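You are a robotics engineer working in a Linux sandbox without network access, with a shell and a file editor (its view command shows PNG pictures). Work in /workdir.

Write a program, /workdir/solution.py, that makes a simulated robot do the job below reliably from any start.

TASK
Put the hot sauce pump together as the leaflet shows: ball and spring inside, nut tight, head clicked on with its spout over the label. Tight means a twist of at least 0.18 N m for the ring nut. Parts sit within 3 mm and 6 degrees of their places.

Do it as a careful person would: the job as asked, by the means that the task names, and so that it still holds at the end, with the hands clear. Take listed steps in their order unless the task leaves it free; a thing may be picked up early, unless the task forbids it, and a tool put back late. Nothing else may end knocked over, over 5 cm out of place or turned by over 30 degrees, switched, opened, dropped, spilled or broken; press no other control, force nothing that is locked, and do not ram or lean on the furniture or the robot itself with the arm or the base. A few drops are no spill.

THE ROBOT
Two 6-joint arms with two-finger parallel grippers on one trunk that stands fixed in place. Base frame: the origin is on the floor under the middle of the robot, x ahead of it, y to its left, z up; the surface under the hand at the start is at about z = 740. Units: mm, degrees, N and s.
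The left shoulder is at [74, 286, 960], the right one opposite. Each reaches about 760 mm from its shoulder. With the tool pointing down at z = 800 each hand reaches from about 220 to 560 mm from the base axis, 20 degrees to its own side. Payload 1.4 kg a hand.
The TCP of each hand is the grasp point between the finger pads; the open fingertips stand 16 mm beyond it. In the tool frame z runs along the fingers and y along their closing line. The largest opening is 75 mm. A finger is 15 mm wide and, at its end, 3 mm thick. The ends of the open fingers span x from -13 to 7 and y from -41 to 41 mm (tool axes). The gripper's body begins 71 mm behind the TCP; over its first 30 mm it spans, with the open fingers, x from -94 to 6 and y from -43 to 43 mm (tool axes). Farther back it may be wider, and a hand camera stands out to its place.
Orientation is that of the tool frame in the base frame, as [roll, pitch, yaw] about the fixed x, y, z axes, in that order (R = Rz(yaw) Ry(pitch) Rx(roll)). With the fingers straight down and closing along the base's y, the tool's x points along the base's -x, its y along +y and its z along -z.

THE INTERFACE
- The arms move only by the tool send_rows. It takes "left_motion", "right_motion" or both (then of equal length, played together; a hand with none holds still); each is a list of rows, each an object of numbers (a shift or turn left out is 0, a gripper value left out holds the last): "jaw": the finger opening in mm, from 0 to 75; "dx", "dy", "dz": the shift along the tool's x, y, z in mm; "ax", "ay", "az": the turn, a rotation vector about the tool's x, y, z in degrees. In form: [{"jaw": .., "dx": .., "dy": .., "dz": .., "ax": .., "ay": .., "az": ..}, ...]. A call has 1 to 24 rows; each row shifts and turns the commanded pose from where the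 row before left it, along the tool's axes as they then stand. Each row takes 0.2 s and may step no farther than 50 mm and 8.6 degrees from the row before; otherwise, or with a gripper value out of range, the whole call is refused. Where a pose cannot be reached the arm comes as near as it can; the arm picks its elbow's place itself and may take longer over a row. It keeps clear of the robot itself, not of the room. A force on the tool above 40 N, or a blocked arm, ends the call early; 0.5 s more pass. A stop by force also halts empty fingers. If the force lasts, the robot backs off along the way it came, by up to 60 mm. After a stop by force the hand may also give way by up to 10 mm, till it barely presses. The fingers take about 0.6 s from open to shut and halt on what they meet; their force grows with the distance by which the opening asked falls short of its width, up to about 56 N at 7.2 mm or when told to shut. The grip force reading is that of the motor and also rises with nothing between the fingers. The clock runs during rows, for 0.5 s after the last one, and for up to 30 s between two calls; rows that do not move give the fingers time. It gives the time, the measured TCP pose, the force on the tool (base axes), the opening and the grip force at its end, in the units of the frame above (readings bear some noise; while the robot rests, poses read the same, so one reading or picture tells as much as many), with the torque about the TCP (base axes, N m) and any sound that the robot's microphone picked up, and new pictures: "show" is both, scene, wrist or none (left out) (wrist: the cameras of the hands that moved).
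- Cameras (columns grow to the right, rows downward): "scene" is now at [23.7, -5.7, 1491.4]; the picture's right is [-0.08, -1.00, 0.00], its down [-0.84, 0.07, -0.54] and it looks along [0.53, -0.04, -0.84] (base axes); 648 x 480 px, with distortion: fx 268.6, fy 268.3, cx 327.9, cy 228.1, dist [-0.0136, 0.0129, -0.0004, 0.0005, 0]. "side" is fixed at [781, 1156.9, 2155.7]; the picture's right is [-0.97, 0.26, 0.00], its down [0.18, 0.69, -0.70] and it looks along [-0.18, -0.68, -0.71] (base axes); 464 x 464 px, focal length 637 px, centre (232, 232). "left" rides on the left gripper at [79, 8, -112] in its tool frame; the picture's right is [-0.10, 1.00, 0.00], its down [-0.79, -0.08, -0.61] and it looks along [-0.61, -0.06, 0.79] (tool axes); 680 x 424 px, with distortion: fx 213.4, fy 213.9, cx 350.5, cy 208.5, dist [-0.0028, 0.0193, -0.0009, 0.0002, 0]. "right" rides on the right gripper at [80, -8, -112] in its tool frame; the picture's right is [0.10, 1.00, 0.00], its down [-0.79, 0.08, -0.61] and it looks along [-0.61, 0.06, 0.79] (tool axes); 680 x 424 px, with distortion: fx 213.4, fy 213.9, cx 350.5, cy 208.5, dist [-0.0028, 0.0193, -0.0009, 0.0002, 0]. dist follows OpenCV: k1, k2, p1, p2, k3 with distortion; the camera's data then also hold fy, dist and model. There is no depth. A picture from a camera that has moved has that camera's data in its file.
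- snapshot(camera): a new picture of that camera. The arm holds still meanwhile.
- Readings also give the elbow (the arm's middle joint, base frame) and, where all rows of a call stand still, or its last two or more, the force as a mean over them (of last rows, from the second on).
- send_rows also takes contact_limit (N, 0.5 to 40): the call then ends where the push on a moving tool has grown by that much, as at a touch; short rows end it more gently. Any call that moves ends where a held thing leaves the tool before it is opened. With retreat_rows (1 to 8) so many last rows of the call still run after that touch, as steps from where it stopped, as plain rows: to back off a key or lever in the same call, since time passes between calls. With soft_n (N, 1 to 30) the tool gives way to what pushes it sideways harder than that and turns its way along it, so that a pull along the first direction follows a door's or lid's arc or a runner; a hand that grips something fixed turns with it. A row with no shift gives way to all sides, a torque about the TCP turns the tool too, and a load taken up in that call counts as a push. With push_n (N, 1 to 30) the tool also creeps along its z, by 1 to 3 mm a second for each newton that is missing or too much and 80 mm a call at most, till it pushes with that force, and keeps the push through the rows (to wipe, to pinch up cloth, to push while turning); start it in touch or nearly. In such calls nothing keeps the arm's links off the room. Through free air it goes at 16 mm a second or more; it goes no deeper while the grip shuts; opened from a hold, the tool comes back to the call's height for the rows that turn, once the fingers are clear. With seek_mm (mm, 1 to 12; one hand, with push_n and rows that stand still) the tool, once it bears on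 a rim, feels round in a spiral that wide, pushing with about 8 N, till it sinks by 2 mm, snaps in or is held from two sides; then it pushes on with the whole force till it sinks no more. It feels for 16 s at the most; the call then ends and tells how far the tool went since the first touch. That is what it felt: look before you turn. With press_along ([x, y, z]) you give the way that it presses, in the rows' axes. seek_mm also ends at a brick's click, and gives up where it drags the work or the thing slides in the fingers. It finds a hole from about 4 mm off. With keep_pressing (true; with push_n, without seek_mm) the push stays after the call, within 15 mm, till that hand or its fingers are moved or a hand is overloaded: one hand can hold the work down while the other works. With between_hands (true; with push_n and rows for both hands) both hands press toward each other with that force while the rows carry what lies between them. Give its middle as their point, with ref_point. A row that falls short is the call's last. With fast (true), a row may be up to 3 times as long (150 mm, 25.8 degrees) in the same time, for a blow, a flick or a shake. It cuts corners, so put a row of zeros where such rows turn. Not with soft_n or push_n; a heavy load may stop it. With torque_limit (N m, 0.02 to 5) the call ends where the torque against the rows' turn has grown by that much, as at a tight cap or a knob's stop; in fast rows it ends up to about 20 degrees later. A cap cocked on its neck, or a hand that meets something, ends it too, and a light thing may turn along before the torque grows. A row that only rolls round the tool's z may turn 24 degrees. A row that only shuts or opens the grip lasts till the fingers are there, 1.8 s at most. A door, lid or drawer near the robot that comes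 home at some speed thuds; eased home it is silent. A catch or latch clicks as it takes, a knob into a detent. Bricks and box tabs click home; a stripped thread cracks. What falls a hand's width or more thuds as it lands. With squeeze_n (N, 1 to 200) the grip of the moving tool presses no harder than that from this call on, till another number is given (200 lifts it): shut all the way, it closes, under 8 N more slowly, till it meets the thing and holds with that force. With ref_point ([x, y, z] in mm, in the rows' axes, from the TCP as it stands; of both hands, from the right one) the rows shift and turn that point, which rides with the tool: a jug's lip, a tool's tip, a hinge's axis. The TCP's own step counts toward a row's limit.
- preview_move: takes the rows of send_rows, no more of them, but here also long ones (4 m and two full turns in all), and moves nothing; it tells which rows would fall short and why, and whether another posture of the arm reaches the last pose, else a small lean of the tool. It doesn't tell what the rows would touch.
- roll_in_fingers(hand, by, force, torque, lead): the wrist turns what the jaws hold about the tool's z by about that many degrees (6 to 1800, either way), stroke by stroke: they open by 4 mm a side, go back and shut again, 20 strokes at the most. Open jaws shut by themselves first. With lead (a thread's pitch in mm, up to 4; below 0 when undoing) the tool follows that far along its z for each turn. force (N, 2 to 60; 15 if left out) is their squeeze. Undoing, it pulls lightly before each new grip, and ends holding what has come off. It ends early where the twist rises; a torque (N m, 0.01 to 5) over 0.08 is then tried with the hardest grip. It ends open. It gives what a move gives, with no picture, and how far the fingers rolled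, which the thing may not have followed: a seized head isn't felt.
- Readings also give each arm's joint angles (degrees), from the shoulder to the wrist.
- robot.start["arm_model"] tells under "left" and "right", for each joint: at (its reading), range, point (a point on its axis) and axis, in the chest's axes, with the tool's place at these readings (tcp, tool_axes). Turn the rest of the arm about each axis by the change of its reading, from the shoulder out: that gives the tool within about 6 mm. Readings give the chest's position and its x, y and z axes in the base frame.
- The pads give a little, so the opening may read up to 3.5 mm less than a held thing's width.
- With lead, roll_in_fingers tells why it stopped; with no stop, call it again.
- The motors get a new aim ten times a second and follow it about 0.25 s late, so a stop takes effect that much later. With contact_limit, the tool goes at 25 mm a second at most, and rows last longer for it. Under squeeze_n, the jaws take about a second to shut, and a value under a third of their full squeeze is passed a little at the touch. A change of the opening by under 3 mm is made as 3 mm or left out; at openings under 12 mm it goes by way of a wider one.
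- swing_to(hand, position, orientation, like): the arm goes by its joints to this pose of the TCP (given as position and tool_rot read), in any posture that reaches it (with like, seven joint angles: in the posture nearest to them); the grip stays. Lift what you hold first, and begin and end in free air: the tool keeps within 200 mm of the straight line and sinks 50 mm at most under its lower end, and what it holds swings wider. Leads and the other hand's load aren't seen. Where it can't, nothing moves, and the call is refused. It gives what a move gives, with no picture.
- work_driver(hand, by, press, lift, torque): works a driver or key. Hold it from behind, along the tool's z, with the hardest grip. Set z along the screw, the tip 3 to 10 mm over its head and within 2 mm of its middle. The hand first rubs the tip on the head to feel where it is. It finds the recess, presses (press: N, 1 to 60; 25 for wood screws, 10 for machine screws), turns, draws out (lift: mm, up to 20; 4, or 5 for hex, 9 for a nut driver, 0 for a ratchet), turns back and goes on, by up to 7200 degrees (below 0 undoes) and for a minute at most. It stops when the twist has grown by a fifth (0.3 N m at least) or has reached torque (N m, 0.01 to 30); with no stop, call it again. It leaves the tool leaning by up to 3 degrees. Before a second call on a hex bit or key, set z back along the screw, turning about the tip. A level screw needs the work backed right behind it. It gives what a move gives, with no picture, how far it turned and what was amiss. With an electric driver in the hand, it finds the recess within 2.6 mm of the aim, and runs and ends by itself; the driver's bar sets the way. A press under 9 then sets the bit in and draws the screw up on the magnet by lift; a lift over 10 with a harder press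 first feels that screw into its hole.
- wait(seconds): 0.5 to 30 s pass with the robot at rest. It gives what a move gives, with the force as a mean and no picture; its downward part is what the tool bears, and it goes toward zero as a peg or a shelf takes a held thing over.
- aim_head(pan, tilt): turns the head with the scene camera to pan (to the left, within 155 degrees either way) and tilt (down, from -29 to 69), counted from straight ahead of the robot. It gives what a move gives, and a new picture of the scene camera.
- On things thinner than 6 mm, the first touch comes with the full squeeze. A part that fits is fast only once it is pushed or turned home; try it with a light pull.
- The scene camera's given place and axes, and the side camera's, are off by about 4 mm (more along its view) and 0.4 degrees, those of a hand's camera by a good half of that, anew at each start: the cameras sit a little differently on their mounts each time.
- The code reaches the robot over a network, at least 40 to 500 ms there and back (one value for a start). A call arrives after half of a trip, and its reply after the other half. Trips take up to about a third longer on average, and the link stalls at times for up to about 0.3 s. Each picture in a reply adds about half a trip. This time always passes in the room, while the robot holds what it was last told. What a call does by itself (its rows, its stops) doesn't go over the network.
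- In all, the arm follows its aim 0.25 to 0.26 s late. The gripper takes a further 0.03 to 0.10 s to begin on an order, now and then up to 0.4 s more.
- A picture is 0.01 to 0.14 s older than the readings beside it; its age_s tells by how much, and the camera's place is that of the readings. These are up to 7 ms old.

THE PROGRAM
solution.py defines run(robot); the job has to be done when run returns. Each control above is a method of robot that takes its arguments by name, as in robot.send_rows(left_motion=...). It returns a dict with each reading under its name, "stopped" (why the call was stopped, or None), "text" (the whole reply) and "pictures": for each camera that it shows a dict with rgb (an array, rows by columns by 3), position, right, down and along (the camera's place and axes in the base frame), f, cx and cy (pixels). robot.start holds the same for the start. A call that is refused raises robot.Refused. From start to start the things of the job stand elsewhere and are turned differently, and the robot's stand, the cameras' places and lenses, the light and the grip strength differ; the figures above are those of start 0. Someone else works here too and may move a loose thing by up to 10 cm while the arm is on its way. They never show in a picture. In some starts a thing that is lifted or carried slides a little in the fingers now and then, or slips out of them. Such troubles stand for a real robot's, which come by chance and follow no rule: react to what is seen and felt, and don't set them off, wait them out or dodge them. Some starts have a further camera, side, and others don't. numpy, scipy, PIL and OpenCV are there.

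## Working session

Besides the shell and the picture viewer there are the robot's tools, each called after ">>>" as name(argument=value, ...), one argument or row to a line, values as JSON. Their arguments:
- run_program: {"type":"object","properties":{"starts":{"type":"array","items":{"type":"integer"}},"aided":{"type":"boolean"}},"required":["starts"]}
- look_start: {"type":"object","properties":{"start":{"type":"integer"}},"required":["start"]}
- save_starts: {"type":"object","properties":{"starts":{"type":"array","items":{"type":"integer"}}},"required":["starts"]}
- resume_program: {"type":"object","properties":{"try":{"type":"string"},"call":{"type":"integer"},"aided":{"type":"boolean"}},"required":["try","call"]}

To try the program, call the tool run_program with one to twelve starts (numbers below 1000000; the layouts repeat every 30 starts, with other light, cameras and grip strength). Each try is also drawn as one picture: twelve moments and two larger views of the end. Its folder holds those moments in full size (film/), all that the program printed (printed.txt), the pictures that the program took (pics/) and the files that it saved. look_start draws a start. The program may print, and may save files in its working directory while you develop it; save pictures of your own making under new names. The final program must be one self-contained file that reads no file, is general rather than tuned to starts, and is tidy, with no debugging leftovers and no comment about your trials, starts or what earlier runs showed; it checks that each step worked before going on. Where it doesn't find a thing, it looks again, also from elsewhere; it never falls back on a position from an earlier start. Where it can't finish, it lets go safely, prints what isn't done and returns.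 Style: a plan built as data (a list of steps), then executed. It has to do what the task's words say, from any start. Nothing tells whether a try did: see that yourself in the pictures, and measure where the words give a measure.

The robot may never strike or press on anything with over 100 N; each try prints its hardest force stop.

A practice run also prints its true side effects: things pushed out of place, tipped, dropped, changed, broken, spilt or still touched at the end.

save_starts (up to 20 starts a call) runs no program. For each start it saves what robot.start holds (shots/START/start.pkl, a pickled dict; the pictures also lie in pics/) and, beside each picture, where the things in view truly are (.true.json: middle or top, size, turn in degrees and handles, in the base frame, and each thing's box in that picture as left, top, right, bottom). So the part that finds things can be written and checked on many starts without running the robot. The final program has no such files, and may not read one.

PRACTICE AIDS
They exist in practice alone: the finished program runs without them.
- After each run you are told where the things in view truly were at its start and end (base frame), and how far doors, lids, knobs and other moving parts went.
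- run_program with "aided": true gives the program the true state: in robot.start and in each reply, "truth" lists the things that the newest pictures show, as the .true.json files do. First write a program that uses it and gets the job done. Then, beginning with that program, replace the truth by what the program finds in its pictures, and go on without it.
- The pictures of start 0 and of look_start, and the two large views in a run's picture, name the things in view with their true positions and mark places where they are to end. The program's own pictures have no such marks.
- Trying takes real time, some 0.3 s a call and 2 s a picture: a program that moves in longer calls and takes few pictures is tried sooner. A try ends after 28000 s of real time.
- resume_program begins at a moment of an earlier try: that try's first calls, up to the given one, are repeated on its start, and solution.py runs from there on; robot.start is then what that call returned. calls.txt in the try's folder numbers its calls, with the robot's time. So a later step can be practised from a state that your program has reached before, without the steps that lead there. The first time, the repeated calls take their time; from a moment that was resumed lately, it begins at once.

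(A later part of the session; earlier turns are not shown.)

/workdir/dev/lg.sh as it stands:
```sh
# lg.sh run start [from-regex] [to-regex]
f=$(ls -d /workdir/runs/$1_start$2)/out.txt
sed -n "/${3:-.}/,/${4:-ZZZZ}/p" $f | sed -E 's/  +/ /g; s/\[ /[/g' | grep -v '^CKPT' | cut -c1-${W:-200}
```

```bash
cd /workdir && cat src/l_handling.py src/m_assembly.py src/n_main.py; cat dev/hook.py dev/d1.py dev/h1.py
```

```text
# --------------------------------------------------------------------------- taking, carrying and putting down

IN_HAND = (0.8, 0.25, 0.8, 0.6, 1.5, 1.0)
PUT_DOWN = (3.0, 3.0, 0.15, 0.1, 0.1, 3.0)
PICK_TOLERANCE = (1.8, 2.5, 1.6)
JAR_FRICTION = 6.0


class Handler(Scout):
    def __init__(self, robot):
        super().__init__(robot)
        self.pinch = dict.fromkeys(HANDS)

    def expect(self, hand, name):
        """Make sure that the latest picture, or one from close by, shows a thing where it should be."""
        start = self.rig.target(hand)
        for shift in ((0, 0, 0), (12, 0, -10), (0, 10, -15)):
            if any(shift):
                self.settle(hand, start @ frame(shift), fade=6)
            if self.eyes.scores.get(name, 0) > GOOD_FIT:
                return
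        if self.world.nodes[name].parent is None:
            self.lose(name)
        raise Trouble(f"the {name} is not where it was")

    def holds(self, hand):
        return self.pinch[hand] is not None and -5 < self.rig.width(hand) - self.pinch[hand].width < 3.5

    def close_on(self, name, move):
        """Bring the open fingers round a thing, watching it, and shut them."""
        hand, rig, world = move.hand, self.rig, self.world

        def tool(back=0.0):
            return world.pose(name) @ move.grip @ frame(-back * Z)

        rig.set_jaw(hand, wide_opening(move.pinch))
        self.go_to(hand, tool(HOVER))
        self.expect(hand, name)
        self.settle(hand, tool(HOVER / 2), fade=10)
        self.expect(hand, name)
        for attempt in range(6):
            scores = self.settle(hand, tool(), shake=0.9)
            miss = carry(inverse(world.pose(hand)), tool()[:3, 3])
            self.note("pick miss", miss)
            if scores.get(name, 1) < 0.6 * GOOD_FIT:
                self.lose(name)
                raise Trouble(f"the {name} has moved")
            if (np.abs(miss) < np.multiply(PICK_TOLERANCE, 1 + 0.15 * attempt + (name == JAR))).all():
                break
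        self.pinch[hand] = move.pinch
        rig.set_jaw(hand, 0, squeeze_n=move.pinch.squeeze)
        rig.hold(hand, 2)
        self.note("grip", rig.width(hand), rig.reply[hand + "_grip_force"])
        if not self.holds(hand):
            raise Trouble(f"the fingers did not close on the {name}")

    def pick(self, name, move):
        hand, rig, world = move.hand, self.rig, self.world
        self.close_on(name, move)
        pose, tool = world.pose(name), world.pose(hand)
        off_middle = carry(inverse(tool) @ pose, move.pinch.height * Z)[1]
        world.put(name, moved(pose, -off_middle * tool[:3, 1]), IN_HAND, hand)
        self.settle(hand, moved(rig.target(hand), LIFT * Z), pace=5, fade=6)
        self.check_hold(hand, name)

    def check_hold(self, hand, name):
        if not self.holds(hand):
            raise Trouble(f"the {name} slipped out of the fingers")

    def inspect(self, hand, name):
        """Make sure that the latest picture, or another, shows how the held thing sits in the fingers."""
        self.check_hold(hand, name)
        if self.eyes.scores.get(name, 0) < GOOD_FIT and name != BALL:
            self.world.loosen(name, self.world.slack(name, 1.5))
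            if self.eyes.look(hand).get(name, 0) < GOOD_FIT:
                raise Trouble(f"the {name} has slid in the fingers")

    def tool_for(self, hand, name, goal):
        """The tool pose that brings the held thing to the goal."""
        return goal @ inverse(self.world.nodes[name].pose)

    def miss(self, name, goal):
        return gap(self.world.pose(name), goal)

    def withdraw(self, hand, distance=HOVER):
        """Draw the hand back along its fingers, or else straight up, and look."""
        start = self.rig.target(hand)
        ways = [start @ frame(-share * distance * Z) for share in (1, 0.6)] + [moved(start, 0.6 * distance * Z), start]
        pose = next(pose for pose in ways if room_in_joints(posture_for(hand, pose)) > 0 or pose is start)
        self.rig.trim[hand] = np.zeros(6)
        return self.settle(hand, pose, pace=5, fade=4, shake=0.8)

    def let_go(self, hand, name, pose, spread, parent=None):
        """Open the fingers, draw back, and tell whether the thing is seen at this pose."""
        opening = wide_opening(self.pinch[hand])
        self.rig.set_jaw(hand, min(self.pinch[hand].width + 8, opening))
        self.rig.set_jaw(hand, opening)
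        self.pinch[hand] = None
        self.world.put(name, pose, spread, parent)
        return self.withdraw(hand).get(name, 0) > GOOD_FIT

    def set_down(self, hand, name, goal):
        def above(height):
            return moved(goal, height * Z)

        self.go_to(hand, self.tool_for(hand, name, above(LIFT - 5)))
        self.check_hold(hand, name)
        self.settle(hand, self.tool_for(hand, name, above(7)), fade=10)
        for depth in (0.5, 2.5, 5, 8):
            self.rig.ease(hand, self.tool_for(hand, name, above(-depth)), pace=2, shake=0.7, fade=6, show="wrist")
            self.eyes.study(hand)
            self.note("set down", self.miss(name, goal))
            if self.miss(name, goal)[2] < 1:
                break
        if not self.let_go(hand, name, moved(goal, flat(self.miss(name, goal))), PUT_DOWN):
            self.expect(hand, name)

    def relay(self, name, hands, **options):
        """Stand a thing at a free place near these hands."""
        self.locate(name)
        move = self.planner.relay(name, hands, **options)
        if not move.hand:
            raise Trouble(f"neither hand can move the {name}")
        self.note("relay", name, move.hand, move.cost, move.goal()[:2, 3], angle_between(move.grip[:3, 2], -Z))
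        self.pick(name, move)
        self.set_down(move.hand, name, move.goal())

    def drag_jar(self, end):
        """Slide the jar toward a place, as far as one grip on its wall takes it."""
        rig, world, move = self.rig, self.world, self.planner.best_drag(end)
        if not move.hand:
            raise Trouble("neither hand can reach the jar")
        hand = move.hand
        self.note("drag", hand, move.cost, move.grip[:3, 3], angle_between(move.grip[:3, 2], -Z), move.goal()[:2, 3])
        self.close_on(JAR, move)
        start, grip = world.pose(hand), inverse(world.pose(hand)) @ world.pose(JAR)
        way = flat(move.goal()[:3, 3] - world.pose(JAR)[:3, 3])
        count, lag = math.ceil(norm(way) / 45), np.zeros(3)
        for share in np.minimum(np.arange(1, count + 2) / count, 1):
            pose = moved(start, share * way)
            force = JAR_FRICTION * unit(way) + 2 * Z + 0.2 * lag
            rig.ease(hand, pose, pace=5, shake=0.6, fade=2, force=force)
            world.put(JAR, on_table(world.pose(hand) @ grip), ON_TABLE)
            behind = flat(gap(pose, world.pose(hand)))
            self.note("dragged", gap(pose, world.pose(hand)), force, rig.reply[hand + "_wrist_force"])
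            lag += behind
            if norm(behind) > 45 or norm(lag) > 80 or not self.holds(hand):
                break
        rig.goal[hand] = world.posture(hand)
        rig.ease(hand, rig.target(hand), fade=8)
        if not self.let_go(hand, JAR, on_table(world.pose(hand) @ grip), ON_TABLE):
            self.expect(hand, JAR)

    def fetch_jar(self):
        """Bring the jar to where an arm can stand over it; parts in its way are stood aside first."""
        for _ in range(12):
            self.locate(JAR)
            pose = self.world.pose(JAR)
            stops, blocking = self.planner.jar_path()
            self.note("jar path", np.array(stops)[:, :2].tolist(), blocking)
            ahead = [stop for stop in stops if norm(stop - pose[:3, 3]) > 20]
            if not ahead:
                return
            if blocking:
                lane = [self.planner.obstacle(JAR, frame(place, pose[:3, :3]))
                        for a, b in zip(stops, stops[1:]) for place in np.linspace(a, b, int(norm(b - a) / 30) + 2)]
                self.relay(blocking[0], HANDS, reserved=lane)
            else:
                self.drag_jar(ahead[0])
        raise Trouble("the jar does not come within reach")

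    def recover(self):
        """After trouble: put down what is still held, and take the hands out of the way."""
        for hand in HANDS:
            name = self.world.held_by(hand)
            self.rig.hold(hand)
            if name and self.holds(hand):
                self.rig.anchor(hand)
                self.set_down(hand, name, self.planner.resting_place(hand, name))
            elif np.abs(self.rig.goal[hand] - PARKED).max() > 5:
                if name:
                    self.lose(name)
                if self.pinch[hand]:
                    self.rig.set_jaw(hand, max(wide_opening(self.pinch[hand]), self.rig.width(hand) + 8))
                self.pinch[hand] = None
                self.withdraw(hand)
                self.rig.anchor(hand)


# --------------------------------------------------------------------------- putting the pump together

STEEPEST = 20.0         # the tool's greatest tilt while it fits a part
FAINT = (BALL, SPRING)  # parts whose outline is lost against the barrel
BLOCKED = 5.2           # a part that stays this far above its aim rests on something
NUT_TORQUE = 0.25
NUT_PITCH = 3.0
NUT_HOME = (LID, 16.0)
SEATED = (0.8, 0.8, 2.5, 1.5, 1.5, 2.0)


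@dataclass
class Fitting:
    """How a part goes to its place. Each level is a thing, and the height of the part's foot in that thing's frame."""
    part: str
    mouth: tuple        # the level at which it is lined up, just short of entering
    play: float         # how far off the axis it may be there
    way: tuple          # the levels that it has to get down to
    further: tuple      # levels that it is taken to if it goes freely; it drops the rest of the way
    seat: tuple


class Worker(Handler):
    def level(self, level, axes=np.eye(3)):
        """The upright pose at a level, over or under the middle of that thing's top."""
        base, height = level
        top = KINDS[base].height
        return frame(carry(self.world.pose(base), top * Z) + (height - top) * Z, axes)

    def aims(self, name):
        """The ways in which a part may be turned at its place."""
        spins = np.arange(0, 360, KINDS[name].symmetry or 360)
        return [self.world.pose(JAR)[:3, :3] @ turn(spin * Z) for spin in spins]

    def fetch(self, fitting):
        """A move that takes a part to its place; where there is none, the part is first stood within easy reach."""
        name, last = fitting.part, (fitting.mouth, *fitting.way, *fitting.further)[-1]
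        rise = self.level(fitting.mouth)[2, 3] - self.level(last)[2, 3] + 20
        goals = [self.level(last, axes) for axes in self.aims(name)]

        def direct(pose):
            return self.planner.best_move(name, pose, goals, rise, STEEPEST)

        for _ in range(4):
            self.locate(name)
            move = direct(self.world.pose(name))
            if move.hand:
                return move
            hands = [hand for hand in HANDS if reach_to(hand, goals[0][:3, 3]) < 450]
            self.relay(name, hands or HANDS, onward=lambda pose: direct(pose).cost)
        raise Trouble(f"the {name} cannot be brought to the jar")

    def lower(self, hand, name, goal):
        """Ease the held part down to a pose; tells whether it got there."""
        self.rig.ease(hand, self.tool_for(hand, name, goal()), pace=1.5, shake=0.9, fade=6, show="wrist")
        self.eyes.study(hand, name if name in FAINT else None)
        self.check_hold(hand, name)
        self.note("lowered", self.miss(name, goal()))
        return self.miss(name, goal())[2] < BLOCKED

    def insert(self, fitting, move):
        """Line the held part up and lower it, trying again where it catches; gives its pose at any level."""
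        hand, name, (base, mouth) = move.hand, fitting.part, fitting.mouth
        spin = turn_of(self.world.pose(JAR)[:3, :3].T @ move.goal()[:3, :3])[2]

        def goal(level):
            return self.level(level, self.world.pose(JAR)[:3, :3] @ turn(spin * Z))

        def tool(above):
            return self.tool_for(hand, name, goal((base, mouth + above)))

        def hover(above, **options):
            self.settle(hand, tool(above), name if name in FAINT else None, **options)
            self.check_hold(hand, name)

        for _ in range(3):
            self.go_to(hand, self.planner.vantage(hand, name, tool(25)))
            self.inspect(hand, name)
            hover(20, pace=10, fade=8)
            for attempt in range(8):
                hover(0)
                miss = self.miss(name, goal(fitting.mouth))
                self.note("align", miss)
                if norm(miss[:2]) < fitting.play * (1 + 0.1 * attempt) and abs(miss[2]) < 3:
                    break
            if all(self.lower(hand, name, partial(goal, level)) for level in fitting.way):
                all(self.lower(hand, name, partial(goal, level)) for level in fitting.further)
                return goal
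            hover(25, pace=3)
        raise Trouble(f"the {name} does not go in")

    def fit(self, fitting):
        name, world = fitting.part, self.world
        move = self.fetch(fitting)
        self.note("fit", name, move.hand, move.cost, angle_between(move.grip[:3, 2], -Z))
        self.pick(name, move)
        goal = self.insert(fitting, move)
        if name == HEAD:
            self.press_head(move.hand, goal)
        seen = self.let_go(move.hand, name, goal(fitting.seat), SEATED, fitting.seat[0])
        self.note("seated", seen, self.miss(name, goal(fitting.seat)))
        if name in FAINT:
            world.forget(name)
        if name in (BARREL, BALL, SPRING):
            self.peer(move.hand)
            self.note("peered")

    def peer(self, hand):
        top = self.level((BARREL, 104))[:3, 3]
        axes = pointing(bearing(top - SHOULDER[hand]), -10)
        self.go_to(hand, frame(top + 135 * Z - axes @ self.world.nodes[camera_of(hand)].pose[:3, 3], axes))

    def tighten(self):
        rig, world = self.rig, self.world
        hand = min(HANDS, key=lambda hand: reach_to(hand, world.pose(NUT)[:3, 3]))
        axes = pointing(bearing(world.pose(NUT)[:3, 3] - SHOULDER[hand]), 0)

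        def tool(above=0.0):
            return self.level((LID, world.nodes[NUT].pose[2, 3] + 21 + above), axes)

        rig.set_jaw(hand, OPEN)
        self.go_to(hand, tool(HOVER))
        stops = 0
        for _ in range(10):
            for _ in range(3):
                self.settle(hand, tool())
                if norm(gap(world.pose(hand), tool())[:3]) < 2:
                    break
            reply = rig.take(rig.robot.roll_in_fingers(hand=hand, by=300, force=25, torque=NUT_TORQUE, lead=NUT_PITCH))
            rig.lose_aim(hand)
            rig.anchor(hand)
            height = max(world.nodes[NUT].pose[2, 3] - NUT_PITCH * reply["fingers rolled"] / 360, NUT_HOME[1])
            world.put(NUT, self.level((LID, height)), (0.3, 0.3, 1, 0.3, 0.3, 1), LID)
            self.eyes.look(hand)
            self.note("rolled", reply["fingers rolled"], height, world.nodes[NUT].pose[:3, 3], gap(world.pose(hand), tool()))
            stops = stops + 1 if "twist" in (reply["stopped"] or "") else 0
            if stops == 2:
                break
        self.settle(hand, tool())
        self.withdraw(hand)
        self.note("nut", world.nodes[NUT].pose[:3, 3])
        if stops < 2:
            raise Trouble("the nut does not tighten")

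    def clear_hands(self):
        for hand in HANDS:
            self.park(hand)


# --------------------------------------------------------------------------- the job

ATTEMPTS = 6


@dataclass
class Step:
    what: str
    skill: callable
    fitting: Fitting = None


def levels(base, *heights):
    return tuple((base, height) for height in heights)


PLAN = [
    Step("find the parts", Worker.survey),
    Step("bring the jar within reach", Worker.fetch_jar),
    Step("put the lid on the jar", Worker.fit,
         Fitting(LID, (JAR, 118), 1.0, levels(JAR, 104), (), (JAR, 105))),
    Step("put the barrel into the lid", Worker.fit,
         Fitting(BARREL, (LID, 35), 1.2, levels(LID, 22, 9, -3, -16), levels(LID, -35, -55), (LID, -71))),
    Step("drop the ball into the barrel", Worker.fit,
         Fitting(BALL, (BARREL, 108), 2.0, (), (), (BARREL, 11))),
    Step("put the spring into the barrel", Worker.fit,
         Fitting(SPRING, (BARREL, 109), 1.0, levels(BARREL, 96), levels(BARREL, 87), (BARREL, 31))),
    Step("put the plunger into the barrel", Worker.fit,
         Fitting(PLUNGER, (BARREL, 109), 0.7, levels(BARREL, 96, 84), levels(BARREL, 72), (BARREL, 71))),
    Step("set the ring nut on the neck", Worker.fit,
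         Fitting(NUT, (PLUNGER, 86), 0.7, levels(PLUNGER, 70, 55) + levels(LID, 38, 23), (), (LID, 25))),
    Step("tighten the ring nut", Worker.tighten),
    Step("put the portion collar over the rod", Worker.fit,
         Fitting(COLLAR, (PLUNGER, 86), 0.8, levels(PLUNGER, 73), levels(LID, 56, 43), (LID, 37))),
    Step("click the head on, spout over the label", Worker.fit,
         Fitting(HEAD, (PLUNGER, 86), 0.6, levels(PLUNGER, 77), (), (PLUNGER, 66))),
    Step("take the hands away", Worker.clear_hands),
]


def carry_out(worker, step, troubles):
    """Try a step until it works, recovering in between; tells whether it did."""
    for _ in range(ATTEMPTS):
        try:
            worker.recover() if worker.troubled else None
            worker.troubled = False
            step.skill(worker, step.fitting) if step.fitting else step.skill(worker)
            return True
        except troubles as trouble:
            worker.troubled = True
            print(f"{step.what}: {trouble}")
    return False


def run(robot):
    worker, troubles = Worker(robot), (Trouble, robot.Refused)
    worker.troubled = False
    for index, step in enumerate(PLAN):
        if not carry_out(worker, step, troubles):
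            print("Not done: " + "; ".join(step.what for step in PLAN[index:-1]) + ".")
            carry_out(worker, PLAN[-1], troubles)
            return
    print("The pump is together.")

# ======================= development hooks
import sys, os, pickle, time, traceback
np.set_printoptions(precision=2, suppress=True, linewidth=170)
NAME={'steel sauce jar':JAR,'pump lid':LID,'pump barrel':BARREL,'valve ball':BALL,'pump spring':SPRING,'pump plunger':PLUNGER,'ring nut':NUT,'portion collar':COLLAR,'spout head':HEAD,'drying board':BOARD,'pump leaflet':LEAFLET}
def tpose(t):
    T=frame([*t['centre'][:2],t['foot_top_z'][0]],turn(Z*t['yaw']))
    if t['name']=='pump leaflet': return T@frame([0,-96.5,0])
    return T@frame([0,42.5,0]) if t['name']=='spout head' else T
import types
_m=sys.modules['sol']=types.ModuleType('sol')
for _k,_v in list(globals().items()):
    if isinstance(_v,type) and _v.__module__==__name__: _v.__module__='sol'; setattr(_m,_k,_v)
class Dev: n=0; calls=0; truth={}; log=[]; fits={}; worker=None; keep=True
class Proxy:
    def __init__(s,r): s._r=r; s.start=r.start; s.Refused=r.Refused; s.upd(r.start)
    def upd(s,x):
        for t in x.get('truth',[]) or []: Dev.truth[NAME.get(t['name'],t['name'])]=t
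    def __getattr__(s,k):
        f=getattr(s._r,k)
        def g(**a):
            Dev.calls+=1; x=f(**a); s.upd(x)
            import re
            m=re.findall(r'(?im)^.*(?:sound|heard|click|thud|crack).*$',x.get('text',''))
            if m: print('   SOUND',m)
            if x.get('stopped'): print('   STOPPED',k,x['stopped'])
            return x
        return g
def tt(*names): return ' | '.join('%s %s z%s yaw%s tilt%s'%(n,[int(c) for c in Dev.truth[n]['centre'][:2]],[int(c) for c in Dev.truth[n]['foot_top_z']],Dev.truth[n]['yaw'],Dev.truth[n]['tilt']) for n in names if n in Dev.truth)
def _note(self,*a): print('  [%d %.0fs]'%(Dev.calls,self.rig.reply['clock']),*a); sys.stdout.flush()
Scout.note=_note
_fit=World.fit
def _f(self,view,hand,name,shape=None,slack=None):
    f=_fit(self,view,hand,name,shape,slack)
    if slack is None: Dev.fits[name]=f
    elif name in Dev.fits and f.score>max(Dev.fits[name].score+.07,.5): print('      shifted',name,'%.2f->%.2f'%(Dev.fits[name].score,f.score),gap(f.pose,Dev.fits[name].pose)); Dev.fits[name]=f
    return f
World.fit=_f
_study=Eyes.study
def _s(self,hand,*a,**k):
    Dev.fits={}; Dev.n+=1
    if Dev.keep: pickle.dump((hand,{k:v for k,v in self.rig.reply.items() if k!='pictures'}|{'pictures':{hand:self.rig.reply['pictures'][hand]}},self.world),open('w%03d.pkl'%Dev.n,'wb'))
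    r=_study(self,hand,*a,**k); v=self.view
    im=cv2.resize((255*(v.colour[:,:,::-1]/255.)**.75).astype(np.uint8),None,fx=2,fy=2,interpolation=cv2.INTER_CUBIC)
    for n,f in Dev.fits.items():
        if f.edges is None: continue
        for p in f.edges.pixels*2+.5: cv2.circle(im,tuple((p*8).astype(int)),7,(0,255,0) if f.score>GOOD_FIT else (255,0,255),-1,cv2.LINE_AA,3)
    cv2.imwrite('o%03d.jpg'%Dev.n,im[::-1,::-1],[1,88])
    print('    pic',Dev.n,hand[0],' '.join('%s %.2f'%x for x in self.scores.items())); return r
Eyes.study=_s
def _bare(v):
    v=copy.copy(v); v.__dict__={k:x for k,x in v.__dict__.items() if k in ('focal','centre','lens','free')}; return v
def ckpt(w,tag):
    r=w.rig.robot; w.rig.robot=None; v=w.eyes.view; w.eyes.view=None; ov=w.eyes.open_view; w.eyes.open_view={h:_bare(x) for h,x in ov.items()}
    pickle.dump(w,open('ck_%s.pkl'%tag,'wb')); w.rig.robot=r; w.eyes.view=v; w.eyes.open_view=ov; print('CKPT',tag,'call',Dev.calls); sys.stdout.flush()
def restore(robot,path):
    w=pickle.load(open(path,'rb')); w.rig.robot=robot; return w
def begin(robot):
    sys.stdout=open('out.txt','w',buffering=1); return Proxy(robot)
def from_truth(w):
    for n,t in Dev.truth.items():
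        if n in KINDS and n not in w.world.known(): w.world.put(n,tpose(t),ON_TABLE)
_sag=Rig.learn_sag
def _ls(self,hand):
    0 and print('      sag goal',self.goal[hand].round(0),'short',self.goal[hand]-self.world.joints[hand]-self.world.error[hand][:6],'trim',self.trim[hand]); _sag(self,hand)
Rig.learn_sag=_ls
def refresh(w):
    w.rig.hold('right',show='both')
    for n in w.world.known():
        if w.world.nodes[n].parent is None and n in Dev.truth and norm(tpose(Dev.truth[n])[:2,3]-w.world.pose(n)[:2,3])>25: print('MOVED',n); w.world.put(n,tpose(Dev.truth[n]),ON_TABLE)


_carry_out=carry_out
def carry_out(worker,step,troubles):
    print('=====',step.what); t=time.process_time(); r=_carry_out(worker,step,troubles)
    n=step.fitting.part if step.fitting else JAR
    print('  TRUTH',tt(*(KINDS if step is PLAN[0] else dict.fromkeys([n,JAR,PLUNGER if n in (NUT,COLLAR,HEAD) else n,NUT if 'nut' in step.what else n]))),'cpu %.0f'%(time.process_time()-t))
    if step is PLAN[0]: print('  FOUND',' | '.join('%s %s'%(k,worker.world.pose(k)[:3,3].round()) for k in worker.world.known()))
    ckpt(worker,str(PLAN.index(step))); return r
for _c,_k,_i in ((Handler,'pick',0),(Handler,'set_down',1),(Handler,'drag_jar',None)):
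    def _w(f=getattr(_c,_k),k=_k,i=_i):
        def g(self,*a,**kw):
            try: return f(self,*a,**kw)
            finally: print('   after',k,tt(JAR if i is None else a[i]))
        return g
    setattr(_c,_k,_w())
def _rep(self,n,g,t): print('    find',n,' '.join('[%s %.2f %.2f%s]'%(x[1].pose(n)[:2,3].round(),x[2],x[0],'L'*int(is_lying(x[1].pose(n)))) for x in t))
Finder.report=_rep
_run=run
def run(robot):
    robot=begin(robot)
    try: _run(robot)
    except Exception: traceback.print_exc(file=sys.stdout)
def press_head(w,h,goal):
    rig,world=w.rig,w.world; n=HEAD; print(tt(n,PLUNGER)); ckpt(w,'headon')
    for F in (2,4,7,10,14,18,22,26,30,34):
        T=w.tool_for(h,n,goal((LID,w.miss(n,goal((LID,0)))[2]-2)))
        r=rig.ease(h,T,shake=.8,fade=6,force=-F*Z,show='wrist'); w.eyes.study(h)
        w.note('F',F,r[h+'_wrist_force'],w.miss(n,goal((LID,0))),tt(n,PLUNGER))
        if 'click' in r['text']: print(r['text']); break
    ckpt(w,'pressed')
    rig.ease(h,w.tool_for(h,n,goal((LID,66))),pace=2,show='wrist'); w.eyes.study(h); print(tt(n,PLUNGER))
Worker.press_head=press_head
```

```bash
cd /workdir && bash dev/lg.sh 020 4 | grep -v '^ pic' | tail -8 | cut -c1-900; W=900 bash dev/lg.sh 020 4 | grep TRUTH; W=900 bash dev/lg.sh 019 4 | grep -E 'find barrel|TRUTH' | head -3; cat dev/fd.py dev/fall.sh dev/ov.py dev/base.py
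```

```text
 find barrel 
 find barrel [[859. -552.] 0.27 0.18] [[502. 108.] 0.24 0.16] [[838. 363.] 0.22 0.22] [[859. -270.] 0.21 0.14] [[552. -19.] 0.31 0.17L] [[627. 81.] 0.30 0.12L] [[582. -23.] 0.29 0.12L]
find the parts: the barrel is nowhere to be seen
 TRUTH lid [429, 75] z[740, 770] yaw-80.0 tilt0 | board [470, -280] z[740, 784] yaw-90.0 tilt0 | jar [346, -123] z[740, 853] yaw90.0 tilt0 | leaflet [792, 6] z[740, 1005] yaw-85.0 tilt0 | nut [423, -5
 FOUND lid [424. 85. 740.] | board [474. -273. 740.] | jar [346. -117. 740.] | leaflet [685. 9. 740.] | nut [431. -506. 741.] | head [567. 352. 740.] | collar [505. -42. 739.] | plunger [397. -21. 740
Not done: find the parts; bring the jar within reach; put the lid on the jar; put the barrel into the lid; drop the ball into the barrel; put the spring into the barrel; put the plunger into the barre
===== take the hands away
 TRUTH jar [346, -123] z[740, 853] yaw90.0 tilt0 cpu 0
 TRUTH lid [429, 75] z[740, 770] yaw-80.0 tilt0 | board [470, -280] z[740, 784] yaw-90.0 tilt0 | jar [346, -123] z[740, 853] yaw90.0 tilt0 | leaflet [792, 6] z[740, 1005] yaw-85.0 tilt0 | nut [423, -511] z[740, 761] yaw74.0 tilt0 | head [583, 296] z[740, 769] yaw8.0 tilt0 | collar [506, -52] z[740, 754] yaw-179.0 tilt0 | barrel [603, 16] z[740, 844] yaw9.0 tilt0 | plunger [399, -29] z[740, 821] yaw169.0 tilt0 | spring [592, -144] z[740, 780] yaw52.0 tilt0 | ball [354, -239] z[740, 754] yaw27.0 tilt0 cpu 89
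 TRUTH jar [346, -123] z[740, 853] yaw90.0 tilt0 cpu 0
 find barrel [[190. -216.] 0.33 0.18] [[190. -174.] 0.30 0.13] [[316. -621.] 0.29 0.11] [[586. -603.] 0.29 0.12] [[545. -145.] 0.41 0.19L] [[648. -119.] 0.41 0.20L] [[641. -86.] 0.39 0.17L]
 find barrel 
 find barrel [[859. -552.] 0.31 0.20] [[859. -264.] 0.30 0.16] [[838. 363.] 0.26 0.21] [[859. -294.] 0.24 0.18] [[774. -660.] 0.31 0.25L] [[555. -19.] 0.30 0.17L] [[878. -660.] 0.30 0.00L]
exec(open('/workdir/dev/base.py').read())
class FakeRobot:
    Refused=Exception
    def __init__(s,st): s.start=st
def truth_of(s):
    log,tr=survey_of(s); return log,{NAME.get(k,k):v for k,v in tr.items()}
def aligned(W,tr):
    ns=[n for n in (LID,BOARD,JAR,NUT,HEAD,COLLAR) if n in W.known() and norm(W.pose(n)[:2,3]-tpose(tr[n])[:2,3])<30]
    a=np.array([W.pose(n)[:3,3] for n in ns]); b=np.array([tpose(tr[n])[:3,3] for n in ns]); p,q=a-a.mean(0),b-b.mean(0)
    R=turn(Z*math.degrees(math.atan2(np.cross(p,q)[:,2].sum(),(p*q).sum()))); return frame(b.mean(0)-R@a.mean(0),R)
def err(W,n,t,A):
    T=A@W.pose(n); 
    if t['tilt']: return carry(T,Z*KINDS[n].height/2)[:2]-t['centre'][:2],angle_between(T[:3,2],Z)-t['tilt']
    g=gap(T,tpose(t)); return g[:3],(wrap(g[5],KINDS[n].symmetry) if KINDS[n].symmetry else angle_between(T[:3,2],Z))
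def load(s):
    log,tr=truth_of(s); w=Worker(FakeRobot(log[0])); shots=[]
    for h,r in log[1:]:
        w.rig.take(r); shots.append(Shot(h,w.world.joints[h],w.eyes.develop(h)))
    return w,shots,tr
if __name__=='__main__':
  V='-v' in sys.argv
  for s in map(int,[a for a in sys.argv[1:] if a[0]!='-']):
    w,shots,tr=load(s); F=Finder(w.world); t0=time.time(); rep={}
    def report(n,g,t):
        rep[n]=' '.join('[%s%.2f %.2f%s]'%('*' if norm(carry(x[1].pose(n),Z*KINDS[n].height/2)[:2]-(tr[n]['centre'][:2] if n!=HEAD else tpose(tr[n])[:2,3]))<20 else '',x[2],x[0],'L'*int(is_lying(x[1].pose(n)))) for x in t)
    F.report=report; print('== start',s); ts={}
    for n in KINDS: t=time.time(); F.find(n,shots); ts[n]=time.time()-t
    A=aligned(w.world,tr)
    for n in KINDS:
        if n in w.world.known():
            e,a=err(w.world,n,tr[n],A); bad=norm(e)>(5 if n!=LEAFLET else 15) or abs(a)>5
        else: e,a,bad='NOT FOUND',0,True
        if bad or V: print('  ','!!' if bad else '  ',n,e,'%.1f'%a,rep.get(n,''),'%.1fs'%ts[n])
    a=F.label_shown(shots); w.world.nodes[JAR].pose=w.world.pose(JAR)@frame(axes=turn(Z*180)); b=F.label_shown(shots)
    if abs(wrap(gap(w.world.pose(JAR),tpose(tr[JAR]))[5]))<90: a,b=b,a
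    print('   label side %.2f/%.2f other %.2f/%.2f'%(*a,*b),'time %.0f'%(time.time()-t0))
(python dev/fd.py -v 0 1 2 3 4 5 6 7 > v/f1.txt &  python dev/fd.py -v 8 9 10 11 12 13 14 15 > v/f2.txt; wait); cat v/f1.txt v/f2.txt > v/f.txt
import sys,cv2,numpy as np,glob
# ov.py run cols scale crop n...
run='/workdir/runs/%s_start%s'%tuple(sys.argv[1].split(':')); cols=int(sys.argv[2]); sc=float(sys.argv[3]); crop=sys.argv[4]; ims=[]
crop={'-':'0,0,1360,848','c':'330,230,1030,800','z':'480,300,880,700'}.get(crop,crop); x0,y0,x1,y1=map(int,crop.split(','))
for n in sys.argv[5:]:
    i=cv2.resize(cv2.imread('%s/o%03d.jpg'%(run,int(n)))[y0:y1,x0:x1],None,fx=sc,fy=sc,interpolation=cv2.INTER_AREA); cv2.putText(i,n,(3,16),0,.6,(0,255,255),2); ims.append(i)
while len(ims)%cols: ims.append(np.zeros_like(ims[0]))
cv2.imwrite('/workdir/v/a.png',np.vstack([np.hstack(ims[i:i+cols]) for i in range(0,len(ims),cols)]))
import sys,glob,pickle,time,os
sys.path.insert(0,'/workdir/dev')
_ns=globals()
for _f in sorted(glob.glob('/workdir/src/*.py'))+['/workdir/dev/hook.py']: exec(compile(open(_f).read(),_f,'exec'),_ns)
from plot import grid,plot
def rundir(r): return '/workdir/runs/%s_start%s'%tuple(r.split(':'))
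def shot(r,n):
    h,rep,w=pickle.load(open('%s/w%03d.pkl'%(rundir(r),n),'rb')); v=View(rep['pictures'][h])
    v.cover([carry(inverse(w.nodes[camera_of(h)].pose),x) for x in gripper_hulls(rep[h+'_width'])]); return h,rep,w,v
def draw(v,fit,size=250,g=.7,text=None,dots=True):
    if fit.edges is None: return np.zeros((size,size,3),np.uint8)
    u=fit.edges.pixels; c=(u.min(0)+u.max(0))/2; h=(u.max(0)-u.min(0)).max()/2+8; k=size/2/h
    M=np.array([[-k,0,size/2+k*c[0]],[0,-k,size/2+k*c[1]]]); im=cv2.warpAffine((255*(v.colour[:,:,::-1]/255.)**g).astype(np.uint8),M,(size,size),flags=cv2.INTER_CUBIC)
    for p in u@M[:,:2].T+M[:,2] if dots else []: cv2.circle(im,tuple((p*8).astype(int)),7,(0,255,0),-1,cv2.LINE_AA,3)
    cv2.putText(im,text or '%.2f'%fit.score,(3,14),0,.5,(0,255,255)); return im
def survey_of(s):
    f=sorted(glob.glob('/workdir/runs/*_start%d/survey.pkl'%s))[0]; log,fr,tr=pickle.load(open(f,'rb')); return log,tr
```

```bash
cd /workdir && W=260 bash dev/lg.sh 020 0 | grep -v '^ pic' | grep -v '^ find' | cut -c1-260
```

```text
===== find the parts
 [22 57s] label vote -0.5064938908921711
 TRUTH lid [542, 109] z[740, 770] yaw-93.0 tilt0 | board [536, -291] z[740, 784] yaw-99.0 tilt0 | jar [456, -98] z[740, 853] yaw-112.0 tilt0 | nut [320, -330] z[740, 761] yaw137.0 tilt0 | head [432, 227] z[740, 769] yaw-85.0 tilt0 | collar [360, 44] z[740, 754
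 FOUND lid [536. 96. 740.] | board [518. -307. 740.] | jar [443. -110. 740.] | leaflet [775. -105. 740.] | nut [299. -342. 740.] | head [469. 219. 740.] | collar [350. 36. 740.] | barrel [648. -205. 740.] | plunger [652. -86. 740.] | spring [541. -327. 754.] |
===== bring the jar within reach
 [22 57s] jar path [[443.2437547716677, -110.150993197116], [308.2437547716677, -65.150993197116]] []
 [22 57s] drag right 4.1697277027647575 [12.03 -73.5 110. ] 0.0 [308.24 -65.15]
 [28 91s] pick miss [-1.92 -0.41 -1.2 ]
 [30 95s] grip 3.8 55.7
 [31 98s] dragged [-11.27 -0.03 -0.45 0.23 2.03 -1.26] [-5.7 1.87 2. ] [9.6, -0.2, -0.9]
 [32 101s] dragged [-4.81 0.75 -0.87 -0.12 0.44 0.73] [-7.96 1.87 2. ] [10.6, 0.8, 0.7]
 [33 104s] dragged [-1.16 0.51 -1.52 0.02 -0.32 1.24] [-8.92 2.01 2. ] [12.0, -1.6, -0.1]
 [34 107s] dragged [0.09 -0.03 -1.99 -0.03 -0.46 0.84] [-9.15 2.12 2. ] [9.9, -0.5, -0.5]
 [35 109s] dragged [-0.05 0.04 -1.99 -0.03 -0.46 0.64] [-9.13 2.11 2. ] [9.4, -1.0, -0.2]
 after drag_jar jar [324, -63] z[740, 853] yaw-113.0 tilt0
 [39 119s] jar path [[311.69159995431005, -69.70316208715677], [311.69159995431005, -69.70316208715677]] []
 TRUTH jar [324, -63] z[740, 853] yaw-113.0 tilt0 cpu 2
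===== put the lid on the jar
 [39 119s] fit lid left 16.963459191442993 20.0
 [47 146s] pick miss [-0.96 -0.95 -1.09]
 [49 149s] grip 40.9 55.7
 after pick lid [539, 109] z[769, 802] yaw-94.0 tilt1
 [55 171s] align [-2.09 1.29 -6.37 0.71 0.55 -0.15]
 [56 176s] align [-1.45 1.78 -2.11 0.34 0.22 0.08]
 [57 180s] align [-0.25 0.54 0.73 0.09 0.01 -0.02]
 [58 185s] lowered [-1.44 -0.29 3.08 -0.15 -0.05 -0.22]
 [61 192s] seated True [-0.6 0. 1.32 0.06 0.37 -0.11]
 TRUTH lid [324, -63] z[845, 875] yaw-113.0 tilt0 | jar [324, -63] z[740, 853] yaw-113.0 tilt0 cpu 2
===== put the barrel into the lid
 [61 192s] relay barrel right 33.068564127263784 [370. -240.] 38.0
 [69 220s] pick miss [-2.52 0.49 -0.89]
 [70 224s] pick miss [-2.23 -0.4 -0.75]
 [71 229s] pick miss [-1.71 0.27 -0.3 ]
 [73 233s] grip 37.8 33.6
 after pick barrel [661, -186] z[779, 883] yaw-21.0 tilt0
 [79 252s] set down [0.03 0.51 0.25 -0.13 -0.03 0.04]
 after set_down barrel [379, -228] z[740, 844] yaw-19.0 tilt0
 [82 260s] fit barrel right 14.510792561887767 10.0
 [88 278s] pick miss [-0.32 -0.34 -1.39]
 [90 282s] grip 37.8 33.7
 after pick barrel [378, -228] z[776, 880] yaw-19.0 tilt0
 [96 302s] align [-1.36 -1. -1.22 -0.28 0.2 -0.24]
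 [97 307s] align [-1.03 -0.84 -1.47 -0.12 0.24 -0.14]
 [98 311s] align [-0.18 -0.26 -0.76 -0.01 0.03 -0.14]
 [99 316s] lowered [-0.36 -0.39 -0.65 0.08 -0.01 0.04]
 [100 320s] lowered [0.22 0.03 -0.12 0.02 0.02 0.04]
 [101 324s] lowered [0.98 0.58 -0.29 -0.16 0.13 0.25]
 [102 329s] lowered [0.55 1.33 -0.13 0.29 -0.15 -0.12]
 [103 334s] lowered [0.34 1.23 -1.41 0.35 -0.08 0.09]
 [104 340s] lowered [1.01 1.53 1.32 0.46 -0.34 0.14]
 [107 347s] seated True [-0.01 0.1 1.81 0.28 -0.6 -0. ]
 [110 354s] peered
 TRUTH barrel [324, -63] z[774, 878] yaw9.0 tilt0 | jar [324, -63] z[740, 853] yaw-113.0 tilt0 cpu 8
===== drop the ball into the barrel
 [110 354s] fit ball right 23.26230765888466 20.0
 [117 380s] pick miss [5.5 0.62 4.85]
 [118 384s] pick miss [2.14 -3.06 2.63]
 [119 389s] pick miss [-3.67 -3.65 -1.4 ]
 [120 393s] pick miss [-2.68 -3.57 -2.73]
 [121 398s] pick miss [0.24 -3.1 0.06]
 after pick ball [645, -344] z[740, 754] yaw-3.0 tilt0
drop the ball into the barrel: the ball has moved
 [131 424s] fit ball right 27.49391787475121 20.0
 [137 443s] pick miss [-1.86 -2.52 -2.85]
 [138 447s] pick miss [1.75 -3.8 2.99]
 after pick ball [645, -344] z[740, 754] yaw-3.0 tilt0
drop the ball into the barrel: the ball has moved
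 [148 473s] fit ball right 26.62295677801067 20.0
 [154 492s] pick miss [-0.7 -3.37 0.37]
 [155 497s] pick miss [2.49 -3.35 2.08]
 [156 501s] pick miss [-3.65 -0.22 -1.04]
 [157 506s] pick miss [-4.29 -3.19 -2.17]
 after pick ball [645, -344] z[740, 754] yaw-3.0 tilt0
drop the ball into the barrel: the ball has moved
 shifted jar 0.38->0.68 [-3.25 3.25 -2.35 0.02 -0.2 -0.37]
drop the ball into the barrel: the ball is nowhere to be seen
 [195 611s] fit ball right 29.75786384465518 20.0
 shifted ball 0.37->0.56 [3.61 -0.71 -0.69 0.02 0.01 0.08]
 [201 632s] pick miss [-1.74 -1.11 5.57]
 [202 637s] pick miss [-3.19 -1.58 4.99]
 [203 642s] pick miss [0.06 -0.42 3.7 ]
 [204 646s] pick miss [0.44 -0.96 1.48]
 [206 652s] grip 12.6 17.9
 after pick ball [646, -345] z[773, 793] yaw-2.0 tilt22
 [213 681s] align [0.31 0.04 0.15 0.18 0.04 -0.03]
 SOUND ['heard: thud']
 [216 688s] seated False [0.02 0. 0. -0.01 -0.01 0. ]
 [219 698s] peered
 TRUTH ball [323, -63] z[783, 803] yaw-95.0 tilt23 | jar [324, -63] z[740, 853] yaw-113.0 tilt0 cpu 20
===== put the spring into the barrel
 [219 698s] fit spring right 13.40918120943708 9.999999999999998
 [225 718s] pick miss [1.99 -1.92 2.39]
 [226 722s] pick miss [0.52 -1.85 -0.74]
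 [228 726s] grip 23.1 26.6
 after pick spring [553, -310] z[782, 823] yaw-128.0 tilt1
 shifted spring 0.49->0.61 [-0.37 1.05 2.36 -4.66 -0.19 -0.75]
 [234 750s] align [0.32 0.04 0.38 -0.02 -0.04 -0.22]
 [235 754s] lowered [0.96 0.68 0.81 0.19 0.01 0.02]
 [236 759s] lowered [1.41 1.31 0.74 0.28 -0.19 0.05]
 [239 766s] seated False [-0.02 -0.01 0. -0.01 0.01 -0.01]
 [242 772s] peered
 TRUTH spring [324, -63] z[805, 845] yaw-95.0 tilt0 | jar [324, -63] z[740, 853] yaw-113.0 tilt0 cpu 2
===== put the plunger into the barrel
 [242 772s] relay plunger right 33.0411687453212 [400. -210.] 45.0
 [248 793s] pick miss [3.71 0.14 2.14]
 [249 797s] pick miss [3.94 0.21 1.67]
 [250 802s] pick miss [4.78 0.01 0.9 ]
 [251 806s] pick miss [-0.13 -0.21 0.12]
 [253 810s] grip 12.9 33.6
 after pick plunger [658, -72] z[763, 845] yaw-119.0 tilt2
 shifted jar 0.57->0.69 [2.36 1.11 2.22 -0.13 2.41 -0.32]
 [259 830s] set down [1.02 0.24 0.63 -0.1 -0.44 0.2 ]
 after set_down plunger [414, -197] z[740, 821] yaw-124.0 tilt0
 [262 838s] fit plunger right 12.482484785392202 10.0
 shifted lid 0.00->0.70 [-3.16 -2.97 -2.53 -0.22 -2.05 0.98]
 [268 856s] pick miss [-1.09 -0.3 -1.81]
 [269 861s] pick miss [-0.26 0.23 -1.87]
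 [270 865s] pick miss [0.37 -0.24 0.42]
 [272 869s] grip 12.9 33.9
 after pick plunger [413, -197] z[774, 855] yaw-124.0 tilt0
 [278 891s] align [-0.46 -0.62 0.96 0.22 0.05 -0.3 ]
 [279 895s] align [-0.42 -0.84 -1.5 -0.02 0. 0.03]
 [280 900s] align [0.12 -0.54 0.92 -0.11 0.12 -0.14]
 [281 904s] lowered [-0.07 -0.22 -0.43 -0.3 0.17 -0.02]
 [282 908s] lowered [0.51 -0.11 -0.58 -0.42 0.13 0.11]
 [283 913s] lowered [-0.35 -0.29 -0.42 -0.19 0.34 0.35]
 [286 920s] seated True [-0.1 0.39 -0.03 0.81 -0.2 0.11]
 TRUTH plunger [324, -64] z[845, 926] yaw-97.0 tilt0 | jar [324, -63] z[740, 853] yaw-113.0 tilt0 cpu 6
===== set the ring nut on the neck
 [286 920s] fit nut right 14.981746590899116 10.0
 [292 941s] pick miss [-0.97 -1.25 -0.11]
 [294 944s] grip 48.6 43.2
 after pick nut [320, -331] z[774, 795] yaw137.0 tilt0
 [300 966s] align [-0.76 -1.21 -1.9 -0.27 0.29 -0.12]
 [301 970s] align [-0.71 -1.01 -1.67 -0.1 0.08 -0.03]
 [302 975s] align [-0.45 -0.89 0.03 -0.02 0.22 -0.1 ]
 [303 979s] align [0.87 -0.6 0.23 0.06 -0.1 -0.19]
 [304 984s] align [0.62 -1.35 -0.56 0.05 -0.26 -0.02]
 [305 988s] align [0.54 -0.25 -1.24 0.06 0.01 -0.15]
 [306 993s] lowered [0.16 -0.9 0.52 0.01 -0.02 -0.16]
 [307 998s] lowered [0.04 -0.6 1.11 0.06 -0.05 0.23]
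 [308 1004s] lowered [0.86 -0.9 1.95 0.25 -0.34 -0.02]
 [309 1008s] lowered [0. 0.03 2.62 0.15 -0.09 0.35]
 shifted plunger 0.46->0.54 [-2.45 -3.3 1.87 3.83 -1.49 -1.67]
 [312 1016s] seated False [0. 0. 0. 0.01 -0. -0. ]
 TRUTH nut [325, -63] z[870, 891] yaw-145.0 tilt0 | jar [324, -63] z[740, 853] yaw-113.0 tilt0 | plunger [325, -64] z[845, 926] yaw-98.0 tilt0 cpu 4
===== tighten the ring nut
 shifted plunger 0.27->0.53 [1.58 -1.42 2.82 3.18 -1.08 -0.64]
 [320 1065s] rolled 300.0 22.500286633211886 [0.04 -0.07 22.5 ] [1.62 4.84 3.95 -0.61 -0.42 63.67]
 [326 1114s] rolled 300.0 20.000698555998042 [0.05 -0.09 20. ] [1.34 4.26 2.94 -0.52 -0.52 67.22]
 [332 1164s] rolled 300.0 17.50122378608455 [0.06 -0.11 17.5 ] [0.88 4.72 4.19 -0.41 -0.64 67.12]
 STOPPED roll_in_fingers the twist at the wrist rose to the torque asked for
 shifted plunger 0.16->0.52 [0.77 1.52 2.67 7.44 2.97 2.99]
 [339 1217s] rolled 213.0 16.0 [-0.14 -0.26 16.64] [-6.9 0.42 -7.06 -0.36 -0.09 -51.71]
 shifted plunger 0.19->0.50 [8.25 1.22 -0.25 0.81 -0.06 -0.63]
 STOPPED roll_in_fingers the twist at the wrist rose to the torque asked for
 [345 1247s] rolled 4.0 16.615590211259903 [0.07 -0.11 16.62] [-0.84 0.09 -0.64 -0.25 0.17 -7.14]
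 shifted lid 0.00->0.73 [0.07 0.17 -0.26 -0.36 -1.41 1.89]
 [347 1257s] nut [0.07 -0.11 16.62]
 TRUTH jar [324, -63] z[740, 853] yaw-115.0 tilt0 | nut [324, -63] z[861, 882] yaw-158.0 tilt0 cpu 5
===== put the portion collar over the rod
 [347 1257s] fit collar right 21.435916499761753 10.0
 [353 1279s] pick miss [0.81 0.07 1.9 ]
 [354 1283s] pick miss [1.36 0.76 1.82]
 [356 1288s] grip 22.8 26.1
 after pick collar [360, 40] z[767, 781] yaw-41.0 tilt1
 shifted plunger 0.24->0.53 [-1.94 -3.66 4.38 5.02 -0.52 -0.08]
 [362 1311s] align [0.58 4.5 -1.98 -0.15 -1.02 0.18]
 [363 1315s] align [-1.62 -1.27 -2.2 -0.32 0.26 -0.01]
 [364 1320s] align [-1.33 0.15 -1.66 -0.12 0.16 -0.02]
 [365 1324s] align [-1.05 -0. -0.33 -0.05 0.14 0.06]
 [366 1329s] align [-0.71 -0.14 -0.36 -0.01 -0.01 -0.15]
 [367 1334s] lowered [-0.24 -0.26 -0.13 -0.2 0.1 0.3 ]
 [368 1338s] lowered [-0.49 -0.06 -0.01 0.04 0.23 0.08]
 [369 1343s] lowered [-0.08 -0.58 -1.19 -0.23 0.07 -0.18]
 [372 1350s] seated True [0.12 1.27 3.01 0.13 1.48 0.01]
 TRUTH collar [323, -62] z[882, 896] yaw-5.0 tilt0 | jar [324, -63] z[740, 853] yaw-115.0 tilt0 | plunger [323, -62] z[845, 926] yaw-98.0 tilt0 cpu 5
===== click the head on, spout over the label
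 [372 1350s] fit head left 15.441030104708977 20.0
 after pick head [397, 285] z[740, 769] yaw-86.0 tilt0
click the head on, spout over the label: the head is not where it was
 [391 1404s] fit head left 15.872780172551018 20.0
 [397 1423s] pick miss [-1.88 -0.78 0.31]
 [398 1427s] pick miss [-0.97 -0.64 0.35]
 [400 1430s] grip 36.4 55.6
 after pick head [395, 286] z[772, 803] yaw-85.0 tilt1
 [406 1453s] align [-2.29 0.56 -5.02 1.16 0.68 -0.17]
 [407 1457s] align [-1.68 0.72 -4.18 0.77 0.49 -0.07]
 [408 1462s] align [-1.23 -0.5 0.53 -0.12 -0.13 -0.14]
 [409 1466s] align [-1.28 -0.16 -0.75 0.24 0.05 -0.24]
 [410 1471s] align [-1.36 0.06 -1.53 0.13 -0.01 -0.06]
 [411 1476s] align [-0.48 -0.8 1.59 -0.11 0.01 -0.05]
 [412 1480s] align [-1.25 0.96 -1.86 0.27 0.27 0.07]
 [413 1485s] align [-0.23 -0. 1.47 -0.02 0.04 0. ]
 [414 1489s] lowered [-0.05 1.34 3.27 -0.07 -0.14 -0.06]
head [282, -44] z[925, 956] yaw-111.0 tilt1 | plunger [323, -62] z[845, 926] yaw-98.0 tilt0
 [415 1492s] F 2 [-0.3, 0.0, 1.5] [-0.01 2.36 78.07 0.01 -0.04 0.05] head [282, -45] z[925, 955] yaw-111.0 tilt1 | plunger [324, -63] z[845, 926] yaw-98.0 tilt0
 [416 1495s] F 4 [0.8, -1.4, 4.2] [0.94 0.9 77.5 -0.15 -0.02 0.24] head [283, -46] z[925, 955] yaw-110.0 tilt1 | plunger [324, -64] z[845, 926] yaw-98.0 tilt1
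 [417 1498s] F 7 [0.4, -1.0, 6.4] [0.39 1.23 77.58 -0.39 -0.02 0.12] head [282, -46] z[924, 955] yaw-110.0 tilt1 | plunger [324, -64] z[845, 926] yaw-98.0 tilt1
 [418 1501s] F 10 [0.6, 0.2, 9.7] [0.26 0.72 77.45 -0.4 0.09 0.12] head [282, -46] z[925, 955] yaw-111.0 tilt1 | plunger [324, -64] z[845, 926] yaw-98.0 tilt1
 [419 1504s] F 14 [-1.0, 2.6, 11.8] [0.13 0.7 77.49 -0.37 0.13 0.13] head [282, -46] z[925, 955] yaw-110.0 tilt1 | plunger [324, -64] z[845, 926] yaw-98.0 tilt1
 [420 1507s] F 18 [-0.2, 1.3, 16.2] [0.1 0.7 77.49 -0.46 0.12 0.29] head [282, -46] z[925, 955] yaw-110.0 tilt1 | plunger [324, -64] z[845, 926] yaw-98.0 tilt1
 [421 1510s] F 22 [-1.0, 0.1, 20.6] [0.3 0.24 77.51 -0.46 0.18 0.11] head [282, -47] z[925, 955] yaw-110.0 tilt1 | plunger [324, -64] z[845, 926] yaw-97.0 tilt1
 shifted lid 0.00->0.73 [0.52 -7.67 -2.24 1.12 -0.12 0.24]
 [422 1513s] F 26 [0.2, 1.4, 23.9] [0.34 0.15 77.88 0.65 0.93 0.06] head [282, -47] z[925, 955] yaw-110.0 tilt1 | plunger [324, -64] z[845, 926] yaw-97.0 tilt1
 [423 1516s] F 30 [-1.2, 1.3, 26.2] [2.4 -1.34 75.86 -0.27 0.6 0.33] head [281, -47] z[923, 955] yaw-110.0 tilt1 | plunger [324, -64] z[845, 926] yaw-97.0 tilt1
 [424 1519s] F 34 [-1.1, 0.9, 31.4] [2.7 -1.98 75.92 -0.82 0.39 0.31] head [281, -47] z[921, 956] yaw-110.0 tilt2 | plunger [324, -64] z[845, 926] yaw-97.0 tilt2
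 shifted collar 0.23->0.60 [0.99 8.02 2.81 -0.66 -0.2 -0.52]
head [282, -47] z[919, 956] yaw-110.0 tilt4 | plunger [324, -64] z[845, 927] yaw-97.0 tilt2
 [428 1532s] seated False [0.01 -0.04 0. -0.15 -0.06 0.01]
 TRUTH head [281, -46] z[857, 960] yaw-114.0 tilt39 | jar [324, -63] z[740, 853] yaw-115.0 tilt0 | plunger [322, -62] z[845, 927] yaw-97.0 tilt3 cpu 12
===== take the hands away
 TRUTH jar [324, -63] z[740, 853] yaw-115.0 tilt0 cpu 0
The pump is together.
```

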